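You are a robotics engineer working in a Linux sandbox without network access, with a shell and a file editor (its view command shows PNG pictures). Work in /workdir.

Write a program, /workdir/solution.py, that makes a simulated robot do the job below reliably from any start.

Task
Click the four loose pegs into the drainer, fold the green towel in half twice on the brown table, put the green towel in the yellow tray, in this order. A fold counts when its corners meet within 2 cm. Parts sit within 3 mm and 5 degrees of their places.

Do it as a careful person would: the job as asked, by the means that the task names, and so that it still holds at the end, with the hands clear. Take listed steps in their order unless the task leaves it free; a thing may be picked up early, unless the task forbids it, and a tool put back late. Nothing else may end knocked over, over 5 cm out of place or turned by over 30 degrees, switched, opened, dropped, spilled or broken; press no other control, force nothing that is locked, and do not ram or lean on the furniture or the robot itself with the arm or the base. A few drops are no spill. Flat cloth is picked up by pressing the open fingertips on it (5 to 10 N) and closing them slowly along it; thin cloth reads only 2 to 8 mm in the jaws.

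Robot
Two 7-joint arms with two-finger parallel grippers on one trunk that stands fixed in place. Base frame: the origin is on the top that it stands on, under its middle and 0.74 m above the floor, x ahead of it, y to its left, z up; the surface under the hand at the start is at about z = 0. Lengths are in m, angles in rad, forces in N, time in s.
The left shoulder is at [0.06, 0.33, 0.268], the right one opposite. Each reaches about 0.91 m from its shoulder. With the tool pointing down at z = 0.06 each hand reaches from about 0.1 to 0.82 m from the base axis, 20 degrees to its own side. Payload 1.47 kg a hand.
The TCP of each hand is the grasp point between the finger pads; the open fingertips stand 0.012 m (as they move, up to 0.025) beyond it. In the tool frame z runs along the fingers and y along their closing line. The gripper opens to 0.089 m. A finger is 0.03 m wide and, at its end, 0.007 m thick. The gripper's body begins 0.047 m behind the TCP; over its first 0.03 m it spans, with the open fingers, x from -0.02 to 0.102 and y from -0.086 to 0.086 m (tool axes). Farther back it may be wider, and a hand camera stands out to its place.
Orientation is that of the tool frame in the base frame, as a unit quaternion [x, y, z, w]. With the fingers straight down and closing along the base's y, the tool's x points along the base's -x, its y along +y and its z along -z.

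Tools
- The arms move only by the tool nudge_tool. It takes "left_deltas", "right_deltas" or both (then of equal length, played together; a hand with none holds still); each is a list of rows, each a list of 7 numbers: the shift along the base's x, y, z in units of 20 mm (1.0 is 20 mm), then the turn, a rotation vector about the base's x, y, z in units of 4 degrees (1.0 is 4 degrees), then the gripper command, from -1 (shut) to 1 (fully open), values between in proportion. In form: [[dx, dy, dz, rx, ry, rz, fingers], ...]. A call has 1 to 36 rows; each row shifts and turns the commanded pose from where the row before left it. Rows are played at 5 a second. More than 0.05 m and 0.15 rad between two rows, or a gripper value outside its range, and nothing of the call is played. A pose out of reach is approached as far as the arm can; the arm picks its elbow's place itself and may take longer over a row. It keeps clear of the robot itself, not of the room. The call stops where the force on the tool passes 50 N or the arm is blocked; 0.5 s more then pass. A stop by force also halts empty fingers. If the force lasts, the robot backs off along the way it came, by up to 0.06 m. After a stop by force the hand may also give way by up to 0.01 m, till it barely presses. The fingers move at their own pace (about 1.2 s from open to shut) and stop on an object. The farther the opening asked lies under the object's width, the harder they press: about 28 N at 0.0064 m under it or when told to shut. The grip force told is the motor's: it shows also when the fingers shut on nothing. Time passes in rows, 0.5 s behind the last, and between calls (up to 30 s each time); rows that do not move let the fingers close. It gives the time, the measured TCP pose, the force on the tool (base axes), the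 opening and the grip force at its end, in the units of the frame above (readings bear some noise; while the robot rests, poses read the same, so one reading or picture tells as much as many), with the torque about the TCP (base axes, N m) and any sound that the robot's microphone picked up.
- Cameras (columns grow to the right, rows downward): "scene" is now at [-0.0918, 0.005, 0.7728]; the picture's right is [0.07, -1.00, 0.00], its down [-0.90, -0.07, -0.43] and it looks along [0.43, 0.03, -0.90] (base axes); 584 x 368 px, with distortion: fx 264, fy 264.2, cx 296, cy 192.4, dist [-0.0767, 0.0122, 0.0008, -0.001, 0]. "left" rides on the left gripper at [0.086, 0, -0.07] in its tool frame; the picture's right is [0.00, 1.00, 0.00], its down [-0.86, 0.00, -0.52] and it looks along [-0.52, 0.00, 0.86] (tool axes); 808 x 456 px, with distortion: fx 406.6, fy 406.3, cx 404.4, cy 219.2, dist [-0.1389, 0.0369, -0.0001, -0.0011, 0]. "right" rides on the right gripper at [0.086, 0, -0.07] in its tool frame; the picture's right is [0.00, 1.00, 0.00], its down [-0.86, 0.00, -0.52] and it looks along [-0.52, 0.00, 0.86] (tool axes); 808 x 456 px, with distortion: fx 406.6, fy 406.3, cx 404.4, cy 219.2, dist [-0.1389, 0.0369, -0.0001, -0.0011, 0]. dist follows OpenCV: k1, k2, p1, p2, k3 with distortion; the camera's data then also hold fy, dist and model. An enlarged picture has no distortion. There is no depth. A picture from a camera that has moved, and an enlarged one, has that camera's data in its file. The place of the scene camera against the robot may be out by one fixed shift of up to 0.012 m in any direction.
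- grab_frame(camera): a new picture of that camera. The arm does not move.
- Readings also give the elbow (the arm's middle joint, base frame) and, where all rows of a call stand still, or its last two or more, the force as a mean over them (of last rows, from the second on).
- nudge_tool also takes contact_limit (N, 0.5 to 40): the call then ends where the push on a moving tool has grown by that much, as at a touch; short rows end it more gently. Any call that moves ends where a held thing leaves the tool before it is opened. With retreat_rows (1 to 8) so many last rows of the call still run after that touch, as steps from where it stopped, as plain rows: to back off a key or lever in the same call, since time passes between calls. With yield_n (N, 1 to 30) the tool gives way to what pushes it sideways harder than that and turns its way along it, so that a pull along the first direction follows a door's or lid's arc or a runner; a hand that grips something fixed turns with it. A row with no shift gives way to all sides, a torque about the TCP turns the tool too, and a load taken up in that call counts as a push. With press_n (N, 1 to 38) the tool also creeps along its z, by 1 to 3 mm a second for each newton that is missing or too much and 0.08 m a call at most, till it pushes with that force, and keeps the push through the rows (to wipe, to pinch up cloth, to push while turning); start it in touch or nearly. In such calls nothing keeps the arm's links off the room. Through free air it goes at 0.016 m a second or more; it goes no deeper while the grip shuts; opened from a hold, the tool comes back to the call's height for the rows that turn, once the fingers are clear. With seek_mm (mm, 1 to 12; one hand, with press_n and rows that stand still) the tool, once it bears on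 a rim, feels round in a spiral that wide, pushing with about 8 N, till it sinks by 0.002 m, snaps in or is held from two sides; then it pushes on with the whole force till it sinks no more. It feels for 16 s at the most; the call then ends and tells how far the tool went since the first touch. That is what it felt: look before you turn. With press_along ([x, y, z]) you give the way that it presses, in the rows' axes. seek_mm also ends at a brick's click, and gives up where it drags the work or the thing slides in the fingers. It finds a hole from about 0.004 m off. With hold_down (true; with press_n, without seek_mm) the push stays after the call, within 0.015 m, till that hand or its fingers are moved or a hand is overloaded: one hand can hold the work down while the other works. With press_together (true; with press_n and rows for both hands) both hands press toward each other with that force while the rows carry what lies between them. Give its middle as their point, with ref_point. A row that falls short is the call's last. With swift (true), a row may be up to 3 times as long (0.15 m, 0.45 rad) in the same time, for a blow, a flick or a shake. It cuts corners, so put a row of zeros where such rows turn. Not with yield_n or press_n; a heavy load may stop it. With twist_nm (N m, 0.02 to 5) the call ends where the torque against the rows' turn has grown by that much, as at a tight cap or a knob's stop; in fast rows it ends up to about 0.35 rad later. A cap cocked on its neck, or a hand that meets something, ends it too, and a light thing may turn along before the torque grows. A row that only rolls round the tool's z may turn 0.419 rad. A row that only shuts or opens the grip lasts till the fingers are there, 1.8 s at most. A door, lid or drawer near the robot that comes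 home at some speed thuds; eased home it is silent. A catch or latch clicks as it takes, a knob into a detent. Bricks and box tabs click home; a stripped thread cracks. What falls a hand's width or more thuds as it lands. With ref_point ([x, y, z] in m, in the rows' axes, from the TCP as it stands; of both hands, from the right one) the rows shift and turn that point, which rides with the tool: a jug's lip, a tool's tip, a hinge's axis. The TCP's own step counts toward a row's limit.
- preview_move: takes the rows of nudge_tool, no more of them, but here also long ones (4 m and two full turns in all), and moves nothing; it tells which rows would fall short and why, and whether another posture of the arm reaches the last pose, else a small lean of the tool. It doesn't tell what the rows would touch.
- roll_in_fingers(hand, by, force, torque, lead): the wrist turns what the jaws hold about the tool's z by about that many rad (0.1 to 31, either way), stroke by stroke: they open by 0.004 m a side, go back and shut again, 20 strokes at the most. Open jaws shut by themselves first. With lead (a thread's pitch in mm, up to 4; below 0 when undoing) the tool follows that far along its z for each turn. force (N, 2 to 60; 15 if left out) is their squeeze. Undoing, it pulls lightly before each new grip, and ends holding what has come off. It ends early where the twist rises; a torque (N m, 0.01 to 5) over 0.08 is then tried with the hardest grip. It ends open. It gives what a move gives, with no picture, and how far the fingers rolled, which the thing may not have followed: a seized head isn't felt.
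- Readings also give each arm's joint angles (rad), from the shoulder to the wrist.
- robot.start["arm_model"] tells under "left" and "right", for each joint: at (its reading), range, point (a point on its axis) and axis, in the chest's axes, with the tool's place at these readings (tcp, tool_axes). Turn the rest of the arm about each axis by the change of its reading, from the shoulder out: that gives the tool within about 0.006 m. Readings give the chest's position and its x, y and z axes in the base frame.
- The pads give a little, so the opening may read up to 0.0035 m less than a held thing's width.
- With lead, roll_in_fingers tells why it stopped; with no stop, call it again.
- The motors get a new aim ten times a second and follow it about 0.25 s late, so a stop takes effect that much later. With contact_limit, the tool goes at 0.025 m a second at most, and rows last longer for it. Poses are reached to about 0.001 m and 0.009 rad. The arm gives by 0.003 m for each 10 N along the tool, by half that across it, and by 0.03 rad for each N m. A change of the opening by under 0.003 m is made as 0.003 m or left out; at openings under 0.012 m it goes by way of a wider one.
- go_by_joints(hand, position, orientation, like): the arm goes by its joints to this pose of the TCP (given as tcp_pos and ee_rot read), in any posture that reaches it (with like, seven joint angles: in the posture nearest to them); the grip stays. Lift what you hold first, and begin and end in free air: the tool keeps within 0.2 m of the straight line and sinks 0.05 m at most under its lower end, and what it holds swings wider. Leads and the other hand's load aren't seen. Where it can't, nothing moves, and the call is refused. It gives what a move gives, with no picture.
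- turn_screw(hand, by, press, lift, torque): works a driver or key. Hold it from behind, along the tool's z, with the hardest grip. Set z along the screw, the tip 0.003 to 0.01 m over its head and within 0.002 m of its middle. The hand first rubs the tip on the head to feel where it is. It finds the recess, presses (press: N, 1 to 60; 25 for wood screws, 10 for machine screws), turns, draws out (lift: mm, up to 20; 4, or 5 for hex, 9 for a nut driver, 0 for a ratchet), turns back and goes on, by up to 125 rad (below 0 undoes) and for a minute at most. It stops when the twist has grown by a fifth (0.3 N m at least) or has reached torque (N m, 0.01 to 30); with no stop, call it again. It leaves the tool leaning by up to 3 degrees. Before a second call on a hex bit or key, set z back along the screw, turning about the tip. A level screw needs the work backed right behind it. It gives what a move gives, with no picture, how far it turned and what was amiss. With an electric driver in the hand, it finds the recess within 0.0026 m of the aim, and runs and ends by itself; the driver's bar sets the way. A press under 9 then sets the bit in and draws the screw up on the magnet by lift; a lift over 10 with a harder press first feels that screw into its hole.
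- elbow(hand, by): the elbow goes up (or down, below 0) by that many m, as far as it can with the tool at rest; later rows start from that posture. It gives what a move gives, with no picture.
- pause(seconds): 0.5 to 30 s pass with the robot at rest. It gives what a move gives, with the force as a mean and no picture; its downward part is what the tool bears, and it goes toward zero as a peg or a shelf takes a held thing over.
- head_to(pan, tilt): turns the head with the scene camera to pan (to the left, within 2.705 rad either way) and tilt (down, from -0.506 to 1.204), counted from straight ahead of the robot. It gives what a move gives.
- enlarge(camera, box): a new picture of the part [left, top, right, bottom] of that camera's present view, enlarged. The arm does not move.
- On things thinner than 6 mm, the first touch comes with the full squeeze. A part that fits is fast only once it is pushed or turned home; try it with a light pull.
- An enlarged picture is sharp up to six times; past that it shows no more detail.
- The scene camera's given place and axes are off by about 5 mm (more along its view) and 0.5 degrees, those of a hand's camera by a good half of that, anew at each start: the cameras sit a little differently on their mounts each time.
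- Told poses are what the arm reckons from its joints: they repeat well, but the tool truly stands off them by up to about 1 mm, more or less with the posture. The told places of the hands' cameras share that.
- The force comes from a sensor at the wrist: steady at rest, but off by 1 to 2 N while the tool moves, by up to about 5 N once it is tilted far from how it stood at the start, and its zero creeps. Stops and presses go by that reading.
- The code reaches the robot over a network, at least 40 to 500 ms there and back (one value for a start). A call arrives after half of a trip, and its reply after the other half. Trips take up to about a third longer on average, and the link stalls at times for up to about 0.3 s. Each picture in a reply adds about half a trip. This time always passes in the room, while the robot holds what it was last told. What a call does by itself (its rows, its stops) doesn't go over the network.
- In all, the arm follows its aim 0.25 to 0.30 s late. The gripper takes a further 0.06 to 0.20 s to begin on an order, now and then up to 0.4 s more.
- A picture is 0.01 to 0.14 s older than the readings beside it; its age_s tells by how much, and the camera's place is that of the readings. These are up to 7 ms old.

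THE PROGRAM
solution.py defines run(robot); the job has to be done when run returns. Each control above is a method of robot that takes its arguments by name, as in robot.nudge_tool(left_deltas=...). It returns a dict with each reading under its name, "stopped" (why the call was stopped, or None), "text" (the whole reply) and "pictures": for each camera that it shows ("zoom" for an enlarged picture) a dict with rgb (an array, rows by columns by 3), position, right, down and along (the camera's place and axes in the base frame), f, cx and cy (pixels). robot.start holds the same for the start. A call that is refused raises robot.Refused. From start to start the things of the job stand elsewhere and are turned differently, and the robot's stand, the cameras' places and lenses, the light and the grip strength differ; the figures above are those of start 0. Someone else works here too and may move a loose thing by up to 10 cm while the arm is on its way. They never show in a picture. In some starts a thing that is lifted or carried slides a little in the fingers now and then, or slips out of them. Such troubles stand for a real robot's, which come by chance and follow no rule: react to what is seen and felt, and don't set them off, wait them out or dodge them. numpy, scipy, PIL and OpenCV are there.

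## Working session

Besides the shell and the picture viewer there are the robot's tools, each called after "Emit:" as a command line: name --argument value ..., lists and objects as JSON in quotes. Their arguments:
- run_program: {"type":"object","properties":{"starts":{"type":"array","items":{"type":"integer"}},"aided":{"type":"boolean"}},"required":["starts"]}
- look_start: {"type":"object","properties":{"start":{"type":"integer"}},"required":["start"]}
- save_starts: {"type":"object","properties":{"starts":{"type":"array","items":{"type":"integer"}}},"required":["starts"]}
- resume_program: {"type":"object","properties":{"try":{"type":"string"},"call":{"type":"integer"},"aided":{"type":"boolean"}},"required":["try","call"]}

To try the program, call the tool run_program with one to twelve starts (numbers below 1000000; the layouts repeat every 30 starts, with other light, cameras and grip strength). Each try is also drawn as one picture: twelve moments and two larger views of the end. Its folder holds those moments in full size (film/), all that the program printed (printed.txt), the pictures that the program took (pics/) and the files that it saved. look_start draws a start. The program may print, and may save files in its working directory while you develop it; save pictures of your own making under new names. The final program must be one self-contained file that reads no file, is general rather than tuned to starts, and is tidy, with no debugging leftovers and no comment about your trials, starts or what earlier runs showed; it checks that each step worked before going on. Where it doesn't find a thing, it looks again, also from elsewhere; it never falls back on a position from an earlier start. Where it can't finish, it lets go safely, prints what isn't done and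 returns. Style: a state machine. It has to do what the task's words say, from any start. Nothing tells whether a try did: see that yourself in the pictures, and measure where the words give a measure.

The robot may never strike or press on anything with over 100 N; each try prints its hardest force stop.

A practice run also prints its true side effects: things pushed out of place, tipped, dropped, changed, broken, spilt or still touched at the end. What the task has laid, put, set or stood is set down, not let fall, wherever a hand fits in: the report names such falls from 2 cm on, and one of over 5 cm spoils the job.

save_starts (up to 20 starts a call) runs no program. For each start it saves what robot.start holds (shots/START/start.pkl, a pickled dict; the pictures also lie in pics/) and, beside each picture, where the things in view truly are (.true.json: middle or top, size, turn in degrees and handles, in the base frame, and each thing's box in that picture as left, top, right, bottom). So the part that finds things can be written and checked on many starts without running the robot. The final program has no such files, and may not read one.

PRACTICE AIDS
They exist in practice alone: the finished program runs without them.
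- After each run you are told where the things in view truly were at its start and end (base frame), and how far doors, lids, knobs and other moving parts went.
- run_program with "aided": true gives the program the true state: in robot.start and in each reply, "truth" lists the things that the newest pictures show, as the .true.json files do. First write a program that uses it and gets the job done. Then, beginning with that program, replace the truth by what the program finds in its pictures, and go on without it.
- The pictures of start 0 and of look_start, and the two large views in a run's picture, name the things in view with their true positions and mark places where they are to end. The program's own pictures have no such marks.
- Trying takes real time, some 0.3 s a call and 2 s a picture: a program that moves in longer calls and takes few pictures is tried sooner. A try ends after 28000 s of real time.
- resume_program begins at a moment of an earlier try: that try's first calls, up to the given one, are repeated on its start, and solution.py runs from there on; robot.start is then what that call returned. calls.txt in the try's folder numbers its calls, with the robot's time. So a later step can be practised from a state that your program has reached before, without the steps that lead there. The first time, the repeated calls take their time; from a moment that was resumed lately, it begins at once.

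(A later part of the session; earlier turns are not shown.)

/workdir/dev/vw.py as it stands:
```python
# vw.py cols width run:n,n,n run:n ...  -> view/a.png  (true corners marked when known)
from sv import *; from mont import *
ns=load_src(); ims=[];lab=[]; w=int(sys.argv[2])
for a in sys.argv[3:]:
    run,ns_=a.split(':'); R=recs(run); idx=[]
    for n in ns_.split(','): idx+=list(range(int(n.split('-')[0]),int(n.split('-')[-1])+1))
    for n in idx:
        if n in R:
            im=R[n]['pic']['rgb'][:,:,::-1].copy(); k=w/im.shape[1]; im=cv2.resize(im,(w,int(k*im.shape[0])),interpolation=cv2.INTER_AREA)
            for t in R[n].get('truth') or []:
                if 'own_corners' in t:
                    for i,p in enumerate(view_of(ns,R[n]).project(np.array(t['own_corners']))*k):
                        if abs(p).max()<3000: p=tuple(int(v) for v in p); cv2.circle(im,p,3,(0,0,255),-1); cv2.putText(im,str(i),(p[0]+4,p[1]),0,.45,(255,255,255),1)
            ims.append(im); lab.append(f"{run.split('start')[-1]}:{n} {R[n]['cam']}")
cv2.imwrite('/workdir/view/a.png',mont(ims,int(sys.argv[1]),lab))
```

View /workdir/view/a.png

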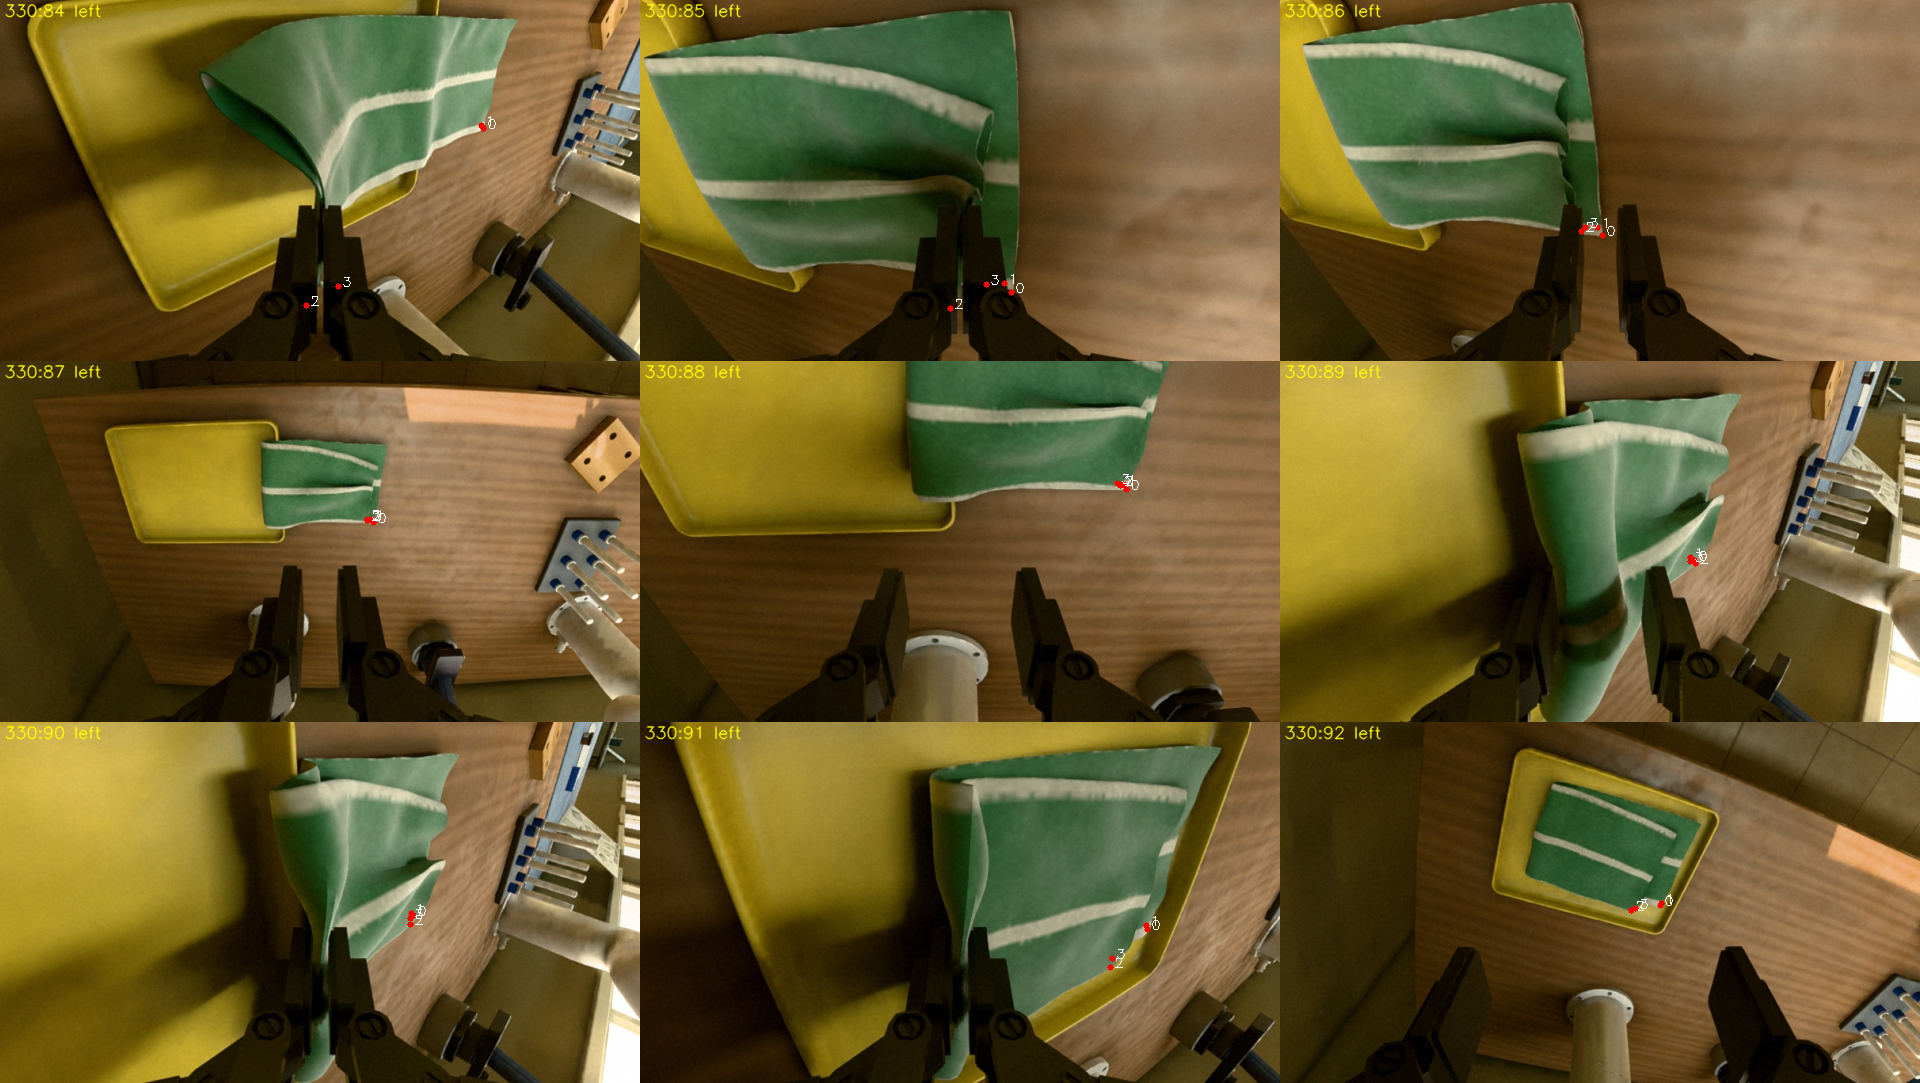

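```bash
cd /workdir; A=""; for f in runs/067_start*/log.txt runs/066_start*/log.txt; do n=$(basename $(dirname $f)); for v in $(grep "state carry" $f | awk '{print substr($3,2)}'); do A="$A $n:$v"; done; done; cd dev; python vw.py 5 390 $A
```

```text
(no output)
```

View /workdir/view/a.png

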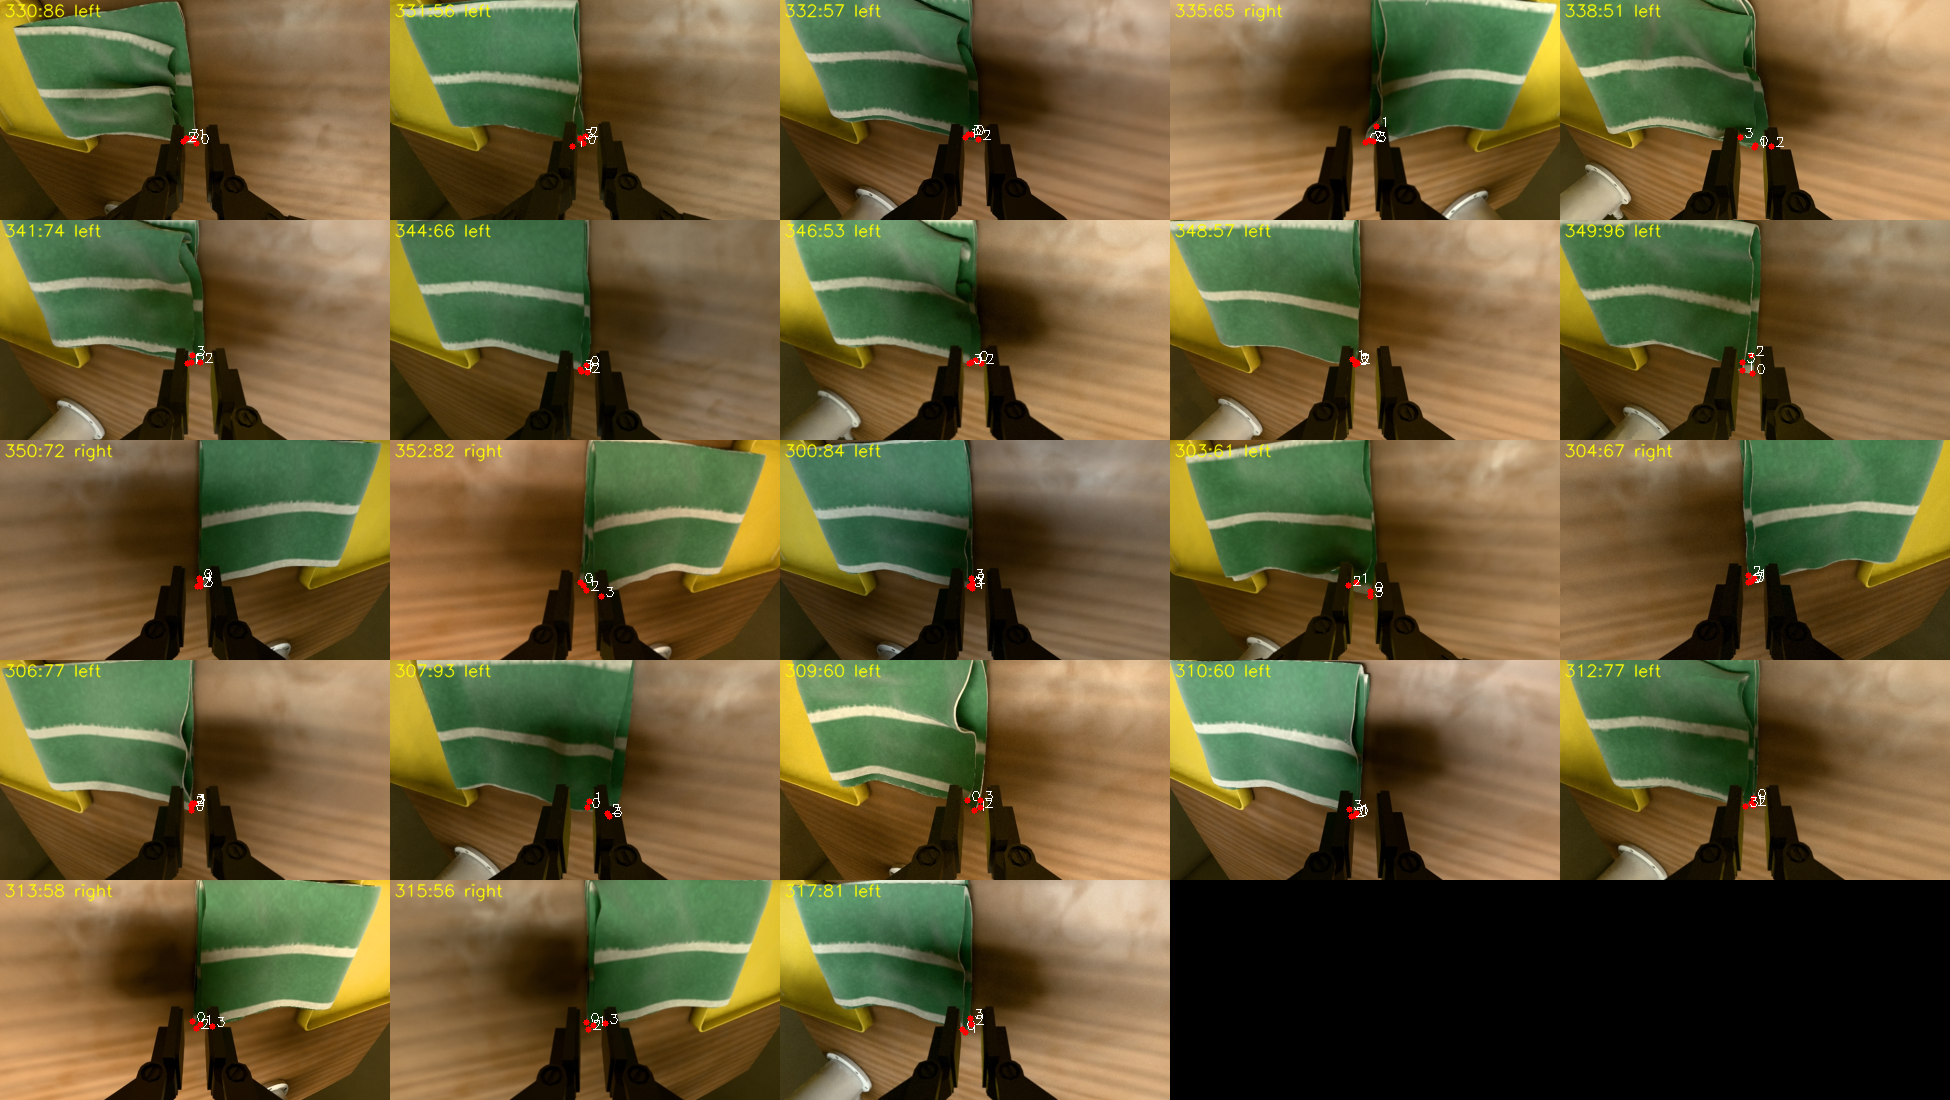

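```bash
cd /workdir; awk '/state fold_once/{f=1} f{print} /state carry/{f=0}' runs/067_start330/log.txt | cut -c1-190 | grep -v elbow | head -17; grep -h " box " runs/067_start*/log.txt runs/066_start*/log.txt | awk '{printf "%s ", $6} END{print ""}'; cd dev; python vw.py 3 640 067_start330:75-83
```

```text
c405 t667 v74 state fold_once 1559
c410 t679 v75 state draw_back 1598
c417 t689 v76 end left [0.3693,0.3166]
c417 t689 v76 overhang 0.0155
c417 t689 v76   TRUTH [[0.307,-0.047,0.004],[0.311,-0.042,0.003],[0.324,0.322,0.022],[0.324,0.312,0.038]] open 0.48 top 0.038 tcp ([0.3257,0.2956,0.1757] [0.424,-0.0345,0.0365])
c419 t692 v76 state fold_twice 1633
c424 t699 v77   TRUTH [[0.307,-0.047,0.004],[0.311,-0.042,0.003],[0.324,0.322,0.022],[0.324,0.312,0.038]] open 0.5 top 0.038 tcp ([0.4706,0.2397,0.4002] [0.3602,-0.3097,0.2603])
c424 t699 v77 box ([0.3789,0.0972] 1.536 [0.3124,0.15]) width 0.1381
c427 t702 v78 end left [0.3704,0.3161]
c427 t702 v78 overhang 0.015
c432 t712 v79 end held 0.0023
c433 t712 v80   TRUTH [[0.307,-0.047,0.004],[0.311,-0.042,0.003],[0.324,0.306,0.029],[0.327,0.291,0.033]] open 0.48 top 0.033 tcp ([0.3705,0.3189,0.0458] [0.3601,-0.3095,0.2602])
c437 t719 v81 end right [0.3462,0.1389]
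c437 t719 v81 excess 0.01293
c437 t719 v81   TRUTH [[0.297,0.14,0.006],[0.3,0.143,0.004],[0.331,0.48,0.107],[0.332,0.461,0.108]] open 0.47 top 0.111 tcp ([0.3768,0.4849,0.1281] [0.3406,0.1723,0.1752])
c440 t721 v82 end right [0.347,0.1413]
c440 t721 v82 excess 0.01052
1.536 1.554 1.539 1.552 1.536 1.571 1.616 1.611 1.571 1.571 1.549 1.581 1.571 1.571 1.532 1.571 1.499 1.571 1.55 1.571 1.618 1.599 1.597 1.625 1.526 1.548 1.512 1.486 1.614 1.571 1.554 1.571 1.544 1.533 1.529 1.543 1.543 1.534 1.571 1.542 1.571 1.604 1.606 1.609 1.587 1.527 1.571 
```

View /workdir/view/a.png

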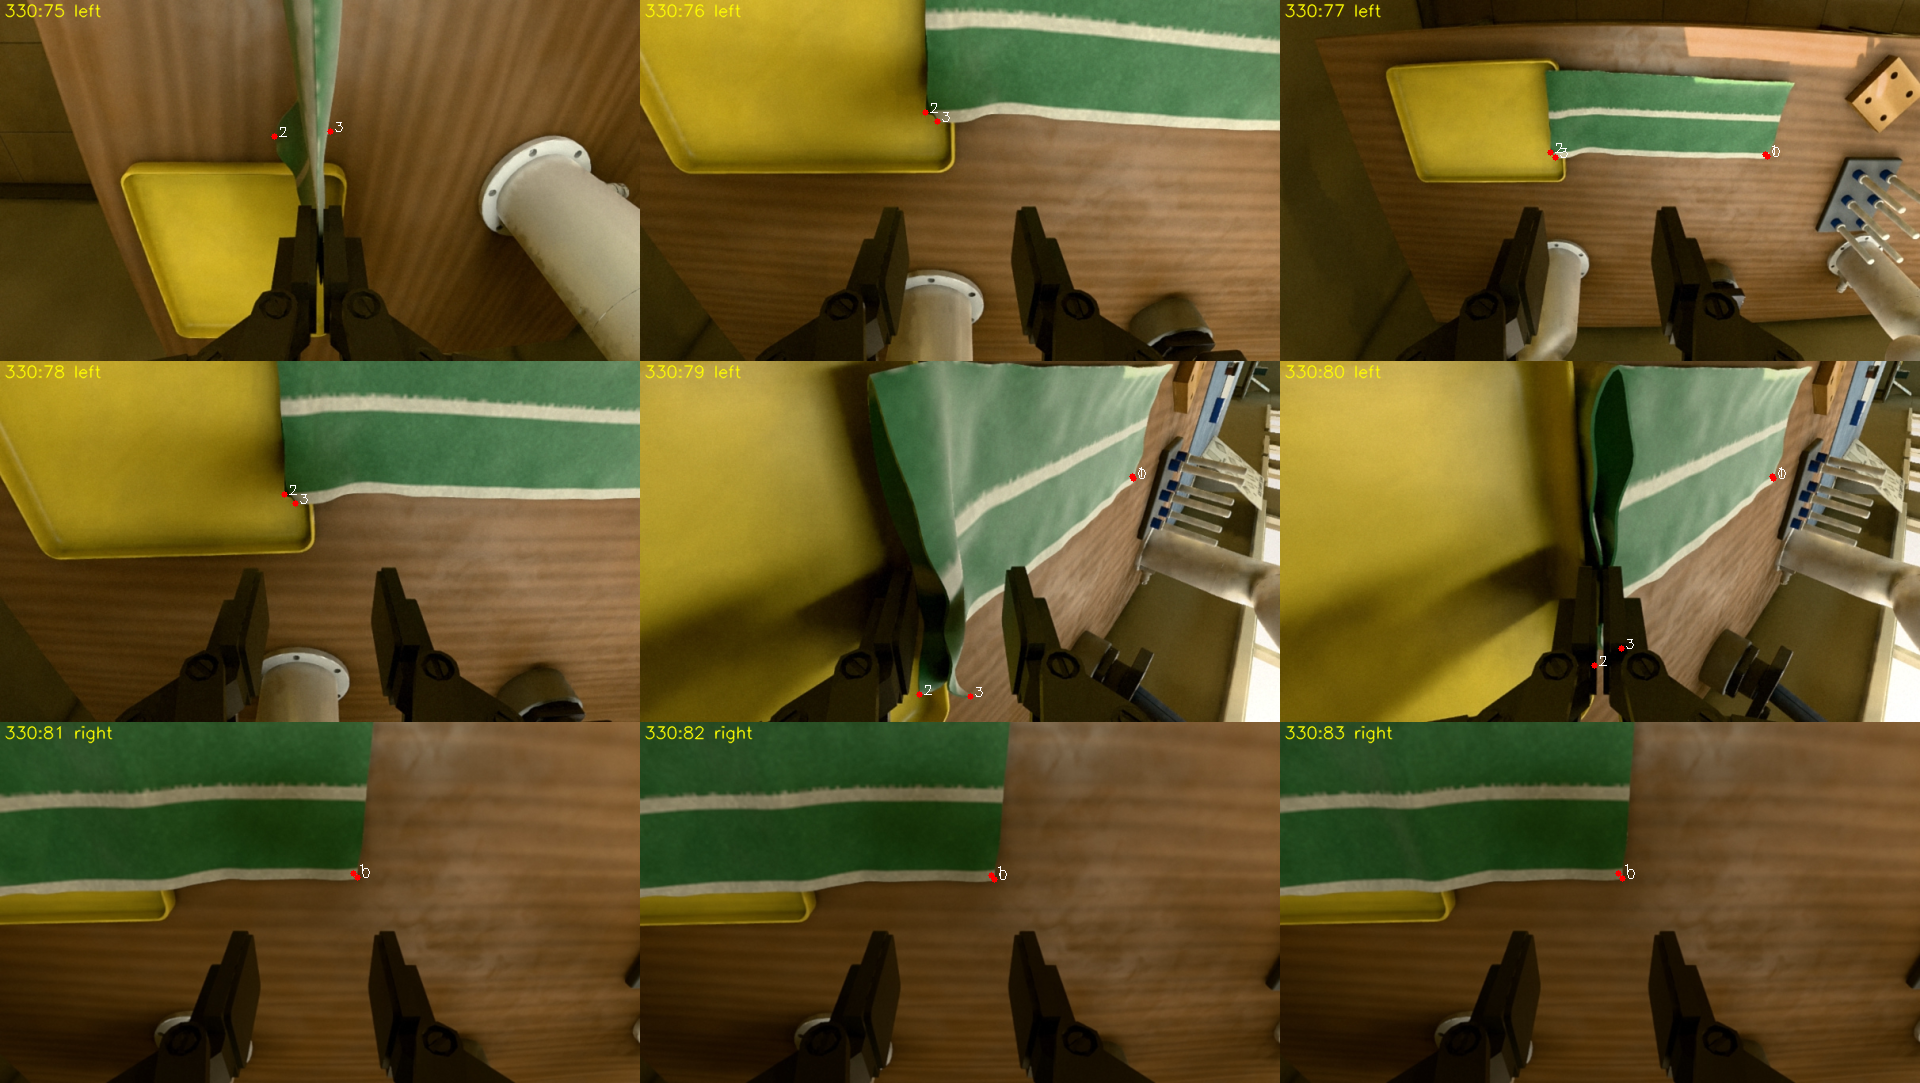

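```bash
cd /workdir; grep -h "^END_GRIP" src_old*/65_fold.py; ls -d src_old*
```

```text
END_GRIP = 0.05             # where that end is taken, from its corners
END_GRIP = 0.05             # where that end is taken, from its corners
END_GRIP = 0.05             # where that end is taken, from its corners
END_GRIP = 0.05             # where that end is taken, from its corners
END_GRIP = 0.05             # where that end is taken, from its corners
END_GRIP = 0.05             # where that end is taken, from its corners
END_GRIP = 0.05             # where that end is taken, from its corners
src_old_1200
src_old_1310
src_old_1410
src_old_1520
src_old_1610
src_old_1700
src_old_1830
src_old_1900
```

```bash
cd /workdir; grep -n -B8 -A3 "SETBACK" runs/067_start330/log.txt | cut -c1-220 | head -30; c=$(grep -m1 "stopped" runs/067_start330/log.txt | awk '{print substr($1,2)}'); awk -v c=$c '$1>=c-4 && $1<=c+1' runs/067_start330/elbows.txt; echo; awk '/state tidy_up/{f=1} f{print}' runs/067_start346/log.txt | cut -c1-200 | head -12; c=$(grep -m1 "stopped" runs/067_start346/log.txt | awk '{print substr($1,2)}'); awk -v c=$c '$1>=c-12 && $1<=c+1' runs/067_start346/elbows.txt | cut -c1-110
```

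```text
70-c146 t203 v30   TRUTH [[0.286,0.288,0.016],[0.323,0.134,0.001],[0.383,0.187,0.001],[0.417,0.202,0.001]] open 0.2 top 0.078 tcp ([0.3597,0.4501,0.2597] [0.3602,-0.3099,0.2597])
71-c148 t205 v31   TRUTH [[0.286,0.288,0.016],[0.323,0.134,0.001],[0.383,0.187,0.001],[0.417,0.202,0.001]] open 0.2 top 0.078 tcp ([0.4701,0.3031,0.3998] [0.3602,-0.3102,0.2597])
72-c149 t208 v31 edge ([0.3757,0.1951] 1.17 [0.1853,0.0505]) 0.01878 {left:inf right:inf}
73-c152 t213 v32 corner left ([0.429,0.2028] 2.476 1.775) ([0.3923,0.2288] 2.525) inf true#3 12mm z0.001
74-c160 t229 v32 nipped (left) (0.0282 0.0092 0.0089 0.0083 0.0063) w (0.0063) ([0.3919,0.2282,0.0988])
75-c160 t229 v32 state take_tail 375
76-c165 t245 v33   TRUTH [[0.34,0.194,0.003],[0.31,0.317,0.027],[0.294,0.345,0.025],[0.314,0.352,0.16]] open 0.14 top 0.187 tcp ([0.3104,0.3145,0.1892] [0.4703,0.0002,0.4002])
77-c167 t249 v33 stopped stopped in row 3 (left hand): the force on the tool passed its limit at 57 N (the readings are from after the stop) (hand on the other arm); the commanded pose is now the measured one
78:c167 t249 v33 SETBACK stopped in row 3 (left hand): the force on the tool passed its limit at 57 N (the readings are from after the stop) (hand on the other arm); the commanded pose is now the measured one
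79-c167 t249 v33 state put_down 451
80-c168 t249 v34   TRUTH [[0.337,0.201,0.001],[0.318,0.307,0.027],[0.294,0.355,0.012],[0.3,0.358,0.138]] open 0.14 top 0.163 tcp ([0.3052,0.3158,0.1811] [0.3554,0.2181,0.1875])
81-c176 t268 v34 state make_room 508
163 nudge_tool [0.31,0.31,0.19] [-0.07,0.39,0.53] [0.36,-0.69,-0.26,2.71,-0.17,1.21,1.8] [0.36,-0.31,0.26] [-0.07,-0.27,0.53] [-0.31,-0.65,0.3,2.49,0.19,1.28,-0.11]
164 go_by_joints [0.31,0.31,0.19] [-0.07,0.39,0.53] [0.36,-0.68,-0.27,2.7,-0.17,1.22,1.79] [0.47,0.,0.4] [0.15,-0.26,0.54] [0.64,0.22,0.04,1.27,-0.01,1.65,0.69]
166 go_by_joints [0.31,0.31,0.19] [-0.07,0.39,0.53] [0.36,-0.68,-0.27,2.7,-0.17,1.22,1.79] [0.35,0.21,0.24] [0.15,-0.17,0.5] [1.03,0.48,0.06,1.36,-0.03,1.3,2.1]
167 nudge_tool [0.31,0.32,0.18] [-0.07,0.39,0.53] [0.36,-0.66,-0.27,2.71,-0.16,1.22,1.79] [0.36,0.22,0.19] [0.15,-0.18,0.51] [1.02,0.45,0.05,1.6,0.04,0.96,2.02]

c282 t486 v59 state tidy_up 972
c283 t486 v60 tray now [0.0463,0.2197] -1.193
c284 t490 v60 stopped stopped (left hand): the arm was blocked (forearm on something outside); the commanded pose is now the measured one
c284 t490 v60 SETBACK stopped (left hand): the arm was blocked (forearm on something outside); the commanded pose is now the measured one
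c284 t490 v60 state tidy_up 977
c286 t492 v61 tray now [0.0463,0.2197] -1.193
c287 t496 v61 stopped stopped (left hand): the arm was blocked (forearm on something outside); the commanded pose is now the measured one
c287 t496 v61 SETBACK stopped (left hand): the arm was blocked (forearm on something outside); the commanded pose is now the measured one
c287 t496 v61 state tidy_up 984
c289 t498 v62 tray now [0.0463,0.2205] -1.193
c290 t501 v62 stopped stopped (left hand): the arm was blocked (forearm on something outside); the commanded pose is now the measured one
c290 t501 v62 SETBACK stopped (left hand): the arm was blocked (forearm on something outside); the commanded pose is now the measured one
272 nudge_tool [0.38,0.14,0.05] [0.14,0.3,0.55] [0.65,0.14,-0.46,2.63,1.43,0.87,-1.06] [0.36,-0.49,0.26] [-0.0
274 nudge_tool [0.38,0.14,0.06] [0.14,0.3,0.55] [0.65,0.11,-0.47,2.64,1.4,0.87,-1.03] [0.36,-0.49,0.26] [-0.03
275 nudge_tool [0.37,0.33,0.04] [0.12,0.34,0.56] [0.41,0.04,-0.67,2.67,0.82,0.77,-0.96] [0.36,-0.49,0.26] [-0.
277 nudge_tool [0.37,0.32,0.04] [0.11,0.34,0.56] [0.43,0.01,-0.66,2.7,0.8,0.74,-0.91] [0.36,-0.49,0.26] [-0.03
278 nudge_tool [0.37,0.36,0.1] [0.05,0.37,0.56] [0.38,-0.22,-0.76,2.66,0.44,0.88,-0.67] [0.36,-0.49,0.26] [-0.
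279 nudge_tool [0.37,0.36,0.24] [-0.05,0.36,0.54] [0.18,-0.58,-0.23,2.52,-0.13,1.19,0.05] [0.36,-0.49,0.26] [-
280 go_by_joints [0.45,0.23,0.33] [0.03,0.32,0.56] [0.02,-0.28,0.19,2.03,0.06,1.38,-0.05] [0.36,-0.49,0.26] [-
281 nudge_tool [0.45,0.23,0.33] [0.03,0.32,0.56] [0.02,-0.27,0.19,2.03,0.06,1.38,-0.05] [0.36,-0.49,0.26] [-0.
284 go_by_joints [0.28,0.25,0.24] [-0.05,0.42,0.53] [0.6,-0.67,-0.21,2.53,-0.11,1.49,-1.04] [0.36,-0.49,0.26] 
285 go_by_joints [0.45,0.23,0.33] [0.03,0.32,0.56] [0.03,-0.27,0.18,2.02,0.05,1.39,-0.04] [0.36,-0.49,0.26] [-
```

```bash
cd /workdir; cat src/55_pegs.py; grep -v -E "elbow|tap|press" runs/067_start350/log.txt | cut -c1-170 | awk '/state make_room/{exit} {print}' | head -70
```

```text
# ---------------------------------------------------------------- the job: the pegs
PEG_COUNT = 4
PEG_GRIP = 0.092            # TCP above the collar's underside: the top is held, the hand clears other pegs
CARRY_Z, PEG_OPENING = 0.26, 0.03
PEG_ENTERED = 0.010         # a peg that stands less than this above its seat is in the socket, not on its rim
PEG_TAPS = 0.003 * np.array([(0, 0), (1, 0), (-1, 0), (0, 1), (0, -1), (2, 0), (-2, 0), (1, 1), (1, -1), (-1, 1), (-1, -1)])
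PEG_LEANS, PEG_TURNS = np.radians([-15, -7, 0]), np.radians([0, 25, -25, 50, -50, 75, -75, 100, -100])


class PegWorker(Worker):
    """The states that take the pegs from the block and click them into the drainer."""

    def __init__(self, robot):
        super().__init__(robot)
        self.free_sockets = None
        self.hand, self.lean, self.turn = "left", PEG_LEANS[0], 0.0
        self.peg_from = None        # where the held peg stood
        self.socket = None          # where it is to go
        self.seated = 0.0           # the TCP's height when it is home
        self.standing = False       # whether it has been let go in its socket, but isn't known to be fast

    def over(self, xy, z, outward=0.0):
        """The peg hand above a place; with no turn its camera is on the far side from the arm's base."""
        az = radial(self.hand, xy) + self.turn
        return Pose(at(xy + outward * direction(az), z), az, self.lean * direction(az))

    def choose_attitude(self, way, leans=None, turns=PEG_TURNS):
        """Sets the first lean and turn with which the hand can go the way."""
        for self.turn, self.lean in itertools.product(turns, [self.lean] if leans is None else leans):
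            poses = way()
            if self.arms.reachable({self.hand: swing(self.hand, self.arms.pose(self.hand), poses[0]) + poses[1:]}):
                return poses
        raise Setback("the hand cannot get there")

    def view_from_above(self, xy, z, outward, leans=None, **options):
        self.arms.swing_to(self.hand, *self.choose_attitude(lambda: [self.over(xy, z, outward)], leans), **options)

    def survey(self):
        views = self.survey_things()
        block, pegs, quality = max((find_block(view, self.table, self.drainer) for view in views),
                                   key=lambda found: found[2])
        if quality < 0.25 or not pegs:
            raise Setback("no peg was found")
        self.block = block
        self.hand = min(HANDS, key=lambda hand: max(distance(BASE[hand], box.centre) for box in (block, self.drainer)))
        return self.fetch_peg if self.free_sockets is not None else self.count_sockets

    def count_sockets(self):
        views = []
        for outward in (0.10, 0.05):
            self.view_from_above(self.drainer.centre, CARRY_Z, outward, PEG_LEANS, opening=MAX_OPENING)
            views.append(self.calibrated_look(self.hand))
        self.follow_drainer(views)
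        freeness = [socket_freeness(views, middle) for middle in self.drainer.place(SOCKETS)]
        note("freeness", np.round(freeness, 2))
        free = sorted(np.argsort(freeness)[-PEG_COUNT:])
        if min(freeness[k] for k in free) < 0.4:
            raise Setback("the drainer's free sockets were not all seen")
        self.free_sockets = free
        return self.fetch_peg

    def follow_drainer(self, views):
        """Finds the drainer afresh in close pictures; it may have been moved."""
        drainer, score = fit_drainer(views, self.drainer)
        note("drainer", score, drainer.centre - self.drainer.centre)
        if score < 0.2:
            drainer = find_drainer(views, self.table) or find_drainer([self.arms.look("scene")], self.table)
        if drainer is None:
            raise Setback("the drainer was not found")
        self.note_drainer(drainer)

    def fetch_peg(self):
        arms, hand = self.arms, self.hand
        self.view_from_above(self.block.centre, 0.21, 0.04, PEG_LEANS, opening=MAX_OPENING)
        block, pegs, quality = find_block(arms.look(hand), self.table, self.drainer)
        note("block", quality, len(pegs))
        if quality < 0.25 or not pegs:
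            raise Setback("the block is no longer where it was")
        self.block, peg = block, pegs[0]
        nearest = min(distance(socket, BASE[hand]) for socket in self.drainer.place(SOCKETS[self.free_sockets]))
        arms.asked[hand] = PEG_OPENING
        self.choose_attitude(lambda: [self.over(peg, z) for z in (0.165, BLOCK_TOP + PEG_GRIP - 0.012, CARRY_Z)],
                             PEG_LEANS[:1] if nearest < 0.19 else PEG_LEANS)
        arms.go(hand, self.over(peg, 0.165), step=0.02)
        peg, score = fit_peg([arms.look(hand)], peg, BLOCK_TOP)
        note("peg", peg, score, np.degrees(self.lean))
        if score < 0.25:
            raise Setback("the peg is no longer where it was")
        if arms.go(hand, self.over(peg, 0.15), self.over(peg, BLOCK_TOP + PEG_GRIP), contact_limit=6):
            raise Setback("the fingers met something above the peg")
        arms.grip({hand: 0.0})
        self.peg_from = peg
        if not self.holds_peg():
            raise Setback("the fingers missed the peg")
        arms.go(hand, self.over(peg, 0.14), step=0.012)
        arms.go(hand, self.over(peg, CARRY_Z), step=0.03)
        return self.aim_peg

    def holds_peg(self):
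        return self.arms.asked[self.hand] == 0 and 0.008 < self.arms.opening(self.hand) < 0.016

    def aim_peg(self):
        """Takes the peg over the next free socket, and sees where that is and how far the peg hangs down."""
        arms, hand = self.arms, self.hand
        self.view_from_above(self.drainer.centre, CARRY_Z, 0.07, step=0.035)
        self.follow_drainer([arms.look(hand)])
        socket = self.drainer.place(SOCKETS[self.free_sockets[0]])
        others = np.delete(self.drainer.place(SOCKETS), self.free_sockets, 0) - socket
        sights = direction(radial(hand, socket) + PEG_TURNS)
        hidden = np.any((sights @ others.T > 0) & (sights @ others.T < 0.085) & (np.abs(across(sights) @ others.T) < 0.02), 1)
        way = self.choose_attitude(lambda: [self.over(socket, z) for z in (CARRY_Z, 0.165, 0.112)],
                                   turns=PEG_TURNS[~hidden])
        arms.go(hand, *way[:2], step=0.03)
        if not self.holds_peg():
            raise Setback("the peg slipped out")
        view = arms.look(hand)
        self.socket, score = fit_socket(view, socket)
        tcp = arms.place(hand)
        (hang,), _ = climb(lambda hangs: peg_match(view, tcp - hangs * UP), (PEG_GRIP + 0.01,), (0.001,), 3, 15)
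        self.seated = SOCKET_RIM + max(hang, PEG_GRIP)
        note("socket", self.socket, score, "held", hang, np.degrees(self.turn))
        if score < 0.25:
            raise Setback("the socket is no longer where it was")
        arms.heard = ""
        return self.enter_socket

    def enter_socket(self):
        """Taps the peg's tip down where the socket was seen, and round there, until it sinks in."""
        arms, hand = self.arms, self.hand
        for xy in Box(self.socket, radial(hand, self.socket) + self.turn, None).place(PEG_TAPS):
            arms.go(hand, self.over(xy, self.seated + 0.028), self.over(xy, self.seated), contact_limit=4)
            arms.press(hand, 8, 5)
            note("tap", arms.place(hand) - at(self.socket, self.seated), arms.heard)
            if arms.place(hand)[2] < self.seated + PEG_ENTERED:
                self.socket = xy
                return self.seat_peg
            arms.go(hand, arms.shifted(hand, 0.018 * UP), step=0.01, slack=0.02)
            if not self.holds_peg():
                break
        raise Setback("the peg did not enter its socket")

    def seat_peg(self):
        """Pushes the peg until it clicks."""
        arms, hand = self.arms, self.hand
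        shifted = np.zeros(2)
        for force in (17, 23):
            if "snap" not in arms.heard:
                drift = self.socket - arms.place(hand)[:2]
                arms.press(hand, force, 7, drift)
                shifted += drift
                note("press", force, arms.place(hand) - at(self.socket, self.seated), arms.heard)
        arms.press(hand, 1.5, 5, -shifted)
        self.standing = True
        arms.grip({hand: PEG_OPENING})
        arms.go(hand, arms.shifted(hand, 0.09 * UP), step=0.03)
        return self.next_peg if "snap" in arms.heard and not P.get('deaf') else self.press_peg

    def press_peg(self):
        """No click was heard: pushes on the peg's top with shut fingers, and feels whether it is down."""
        arms, hand, top = self.arms, self.hand, SOCKET_RIM + PEG_LENGTH + TIPS
        arms.go(hand, *self.choose_attitude(lambda: [self.over(self.socket, 0.21)]), step=0.03, opening=PEG_OPENING)
        place, score = fit_peg([arms.look(hand)], self.socket, SOCKET_RIM)
        note("standing", place, score)
        if score < 0.2:
            self.standing = False
            raise Setback("the peg does not stand in its socket")
        arms.grip({hand: 0.0})
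        way = self.choose_attitude(lambda: [self.over(place, top + TIPS * (np.cos(self.lean) - 1) + rise, -TIPS * self.lean)
                                            for rise in (0.03, 0.012, -0.004)])
        arms.go(hand, *way[:2], step=0.02)
        arms.go(hand, way[2], contact_limit=4)
        arms.press(hand, 26, 8)
        arms.press(hand, 3, 5)
        proud = arms.place(hand)[2] - top
        note("proud", proud, arms.heard)
        arms.go(hand, arms.shifted(hand, 0.06 * UP), step=0.03)
        if abs(proud) > 0.003 and "snap" not in arms.heard:
            raise Setback("the peg did not click")
        return self.next_peg

    def next_peg(self):
        self.standing = False
        self.free_sockets.pop(0)
        return self.fetch_peg if self.free_sockets else self.pegs_done

    def clear_peg_hand(self):
        """After a setback: lifts the hand clear, with its peg unless that already stands in a socket."""
        arms, hand = self.arms, self.hand
        place = arms.place(hand)
        self.standing |= bool(self.holds_peg() and self.drainer.outside(place) < 0 and place[2] < self.seated + PEG_ENTERED)
        if self.standing or not self.holds_peg():
            arms.grip({hand: PEG_OPENING})
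        if place[2] < CARRY_Z - 0.02:
            arms.go(hand, arms.shifted(hand, (CARRY_Z - 0.02 - place[2]) * UP), step=0.02, slack=0.03)
        return self.press_peg if self.standing else self.aim_peg if self.holds_peg() else self.survey

    def put_peg_back(self):
        arms, hand = self.arms, self.hand
        way = self.choose_attitude(lambda: [self.over(self.peg_from, z) for z in (CARRY_Z, 0.15, BLOCK_TOP + PEG_GRIP)])
        arms.swing_to(hand, *way[:2], step=0.03)
        arms.go(hand, way[2], contact_limit=4)
        arms.grip({hand: PEG_OPENING})
        arms.go(hand, way[0], step=0.03)
c0 t0 v0 state begin 0
c3 t9 v0 state survey 7
c10 t12 v5 state count_sockets 18
c16 t18 v7 drainer 0.4372 [0.0008,0.]
c16 t18 v7 freeness [0.,0.,1.,1.,1.,1.]
c16 t18 v7 state fetch_peg 26
c19 t21 v8 block 0.5014 4
c22 t22 v9 peg [0.0929,0.1225] 0.5356 -15
c26 t29 v9 state aim_peg 39
c29 t31 v10 drainer 0.3991 [0.0008,0.0004]
c32 t34 v11 socket [0.2241,0.2343] 0.4914 held 0.0915 0
c32 t34 v11 state enter_socket 48
c34 t37 v11 state seat_peg 52
c35 t39 v11 heard snap
c38 t44 v11 state next_peg 59
c38 t44 v11 state fetch_peg 59
c41 t46 v12 block 0.5812 3
c44 t48 v13 peg [0.0433,0.1134] 0.4917 -15
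c48 t54 v13 state aim_peg 72
c51 t58 v14 drainer 0.3787 [-0.0004,0.0004]
c54 t59 v15 socket [0.2246,0.1767] 0.4891 held 0.09175 0
c54 t59 v15 state enter_socket 80
c56 t63 v15 state seat_peg 85
c57 t65 v15 heard snap
c60 t69 v15 state next_peg 93
c60 t69 v15 state fetch_peg 93
c63 t71 v16 block 0.6374 2
c66 t73 v17 peg [0.0339,0.1627] 0.4282 -15
c70 t80 v17 state aim_peg 106
c73 t83 v18 drainer 0.3447 [-0.0004,-0.0008]
c76 t86 v19 socket [0.1687,0.2347] 0.5062 held 0.092 -25
c76 t86 v19 state enter_socket 116
c78 t90 v19 state seat_peg 122
c79 t92 v19 heard snap
c82 t96 v19 state next_peg 130
c82 t96 v19 state fetch_peg 130
c85 t98 v20 block 0.1542 1
c85 t98 v20 SETBACK the block is no longer where it was
c85 t98 v20 state clear_peg_hand 133
c86 t98 v21   TRUTH [[0.119,-0.006,0.001],[0.211,-0.045,0.001],[0.344,-0.012,0.001],[0.256,-0.032,0.036]] open 0.2 top 0.066 tcp ([0.0641,0.1024,0.2106] [0.4198,-0.2802,0
c88 t101 v21 state survey 136
c97 t108 v26 state fetch_peg 152
c100 t114 v27 block 0.1377 0
c100 t114 v27 SETBACK the block is no longer where it was
c100 t114 v27 state clear_peg_hand 158
c101 t114 v28   TRUTH [[0.119,-0.006,0.001],[0.211,-0.045,0.001],[0.344,-0.012,0.001],[0.256,-0.032,0.036]] open 0.2 top 0.066 tcp ([0.0601,0.1029,0.2093] [0.4199,-0.2801
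c103 t118 v28 state survey 161
c112 t126 v33 state fetch_peg 176
c115 t133 v34 block 0.1415 0
c115 t133 v34 SETBACK the block is no longer where it was
c115 t133 v34 state clear_peg_hand 182
c116 t133 v35   TRUTH [[0.119,-0.006,0.001],[0.211,-0.045,0.001],[0.344,-0.012,0.001],[0.256,-0.032,0.036]] open 0.2 top 0.066 tcp ([0.0606,0.1029,0.2104] [0.4199,-0.2795
c118 t136 v35 state survey 185
c127 t145 v40 state fetch_peg 201
c130 t151 v41 block 0.6795 1
c133 t154 v42 peg [0.0829,0.1721] 0.4926 -15
c137 t160 v42 state aim_peg 216
c140 t162 v43 drainer 0.306 [0.0011,0.0004]
c143 t165 v44 socket [0.1685,0.1769] 0.4914 held 0.093 0
c143 t165 v44 state enter_socket 223
c145 t169 v44 state seat_peg 228
c146 t171 v44 heard snap
c149 t175 v44 state next_peg 236
c149 t175 v44 state pegs_done 236
```

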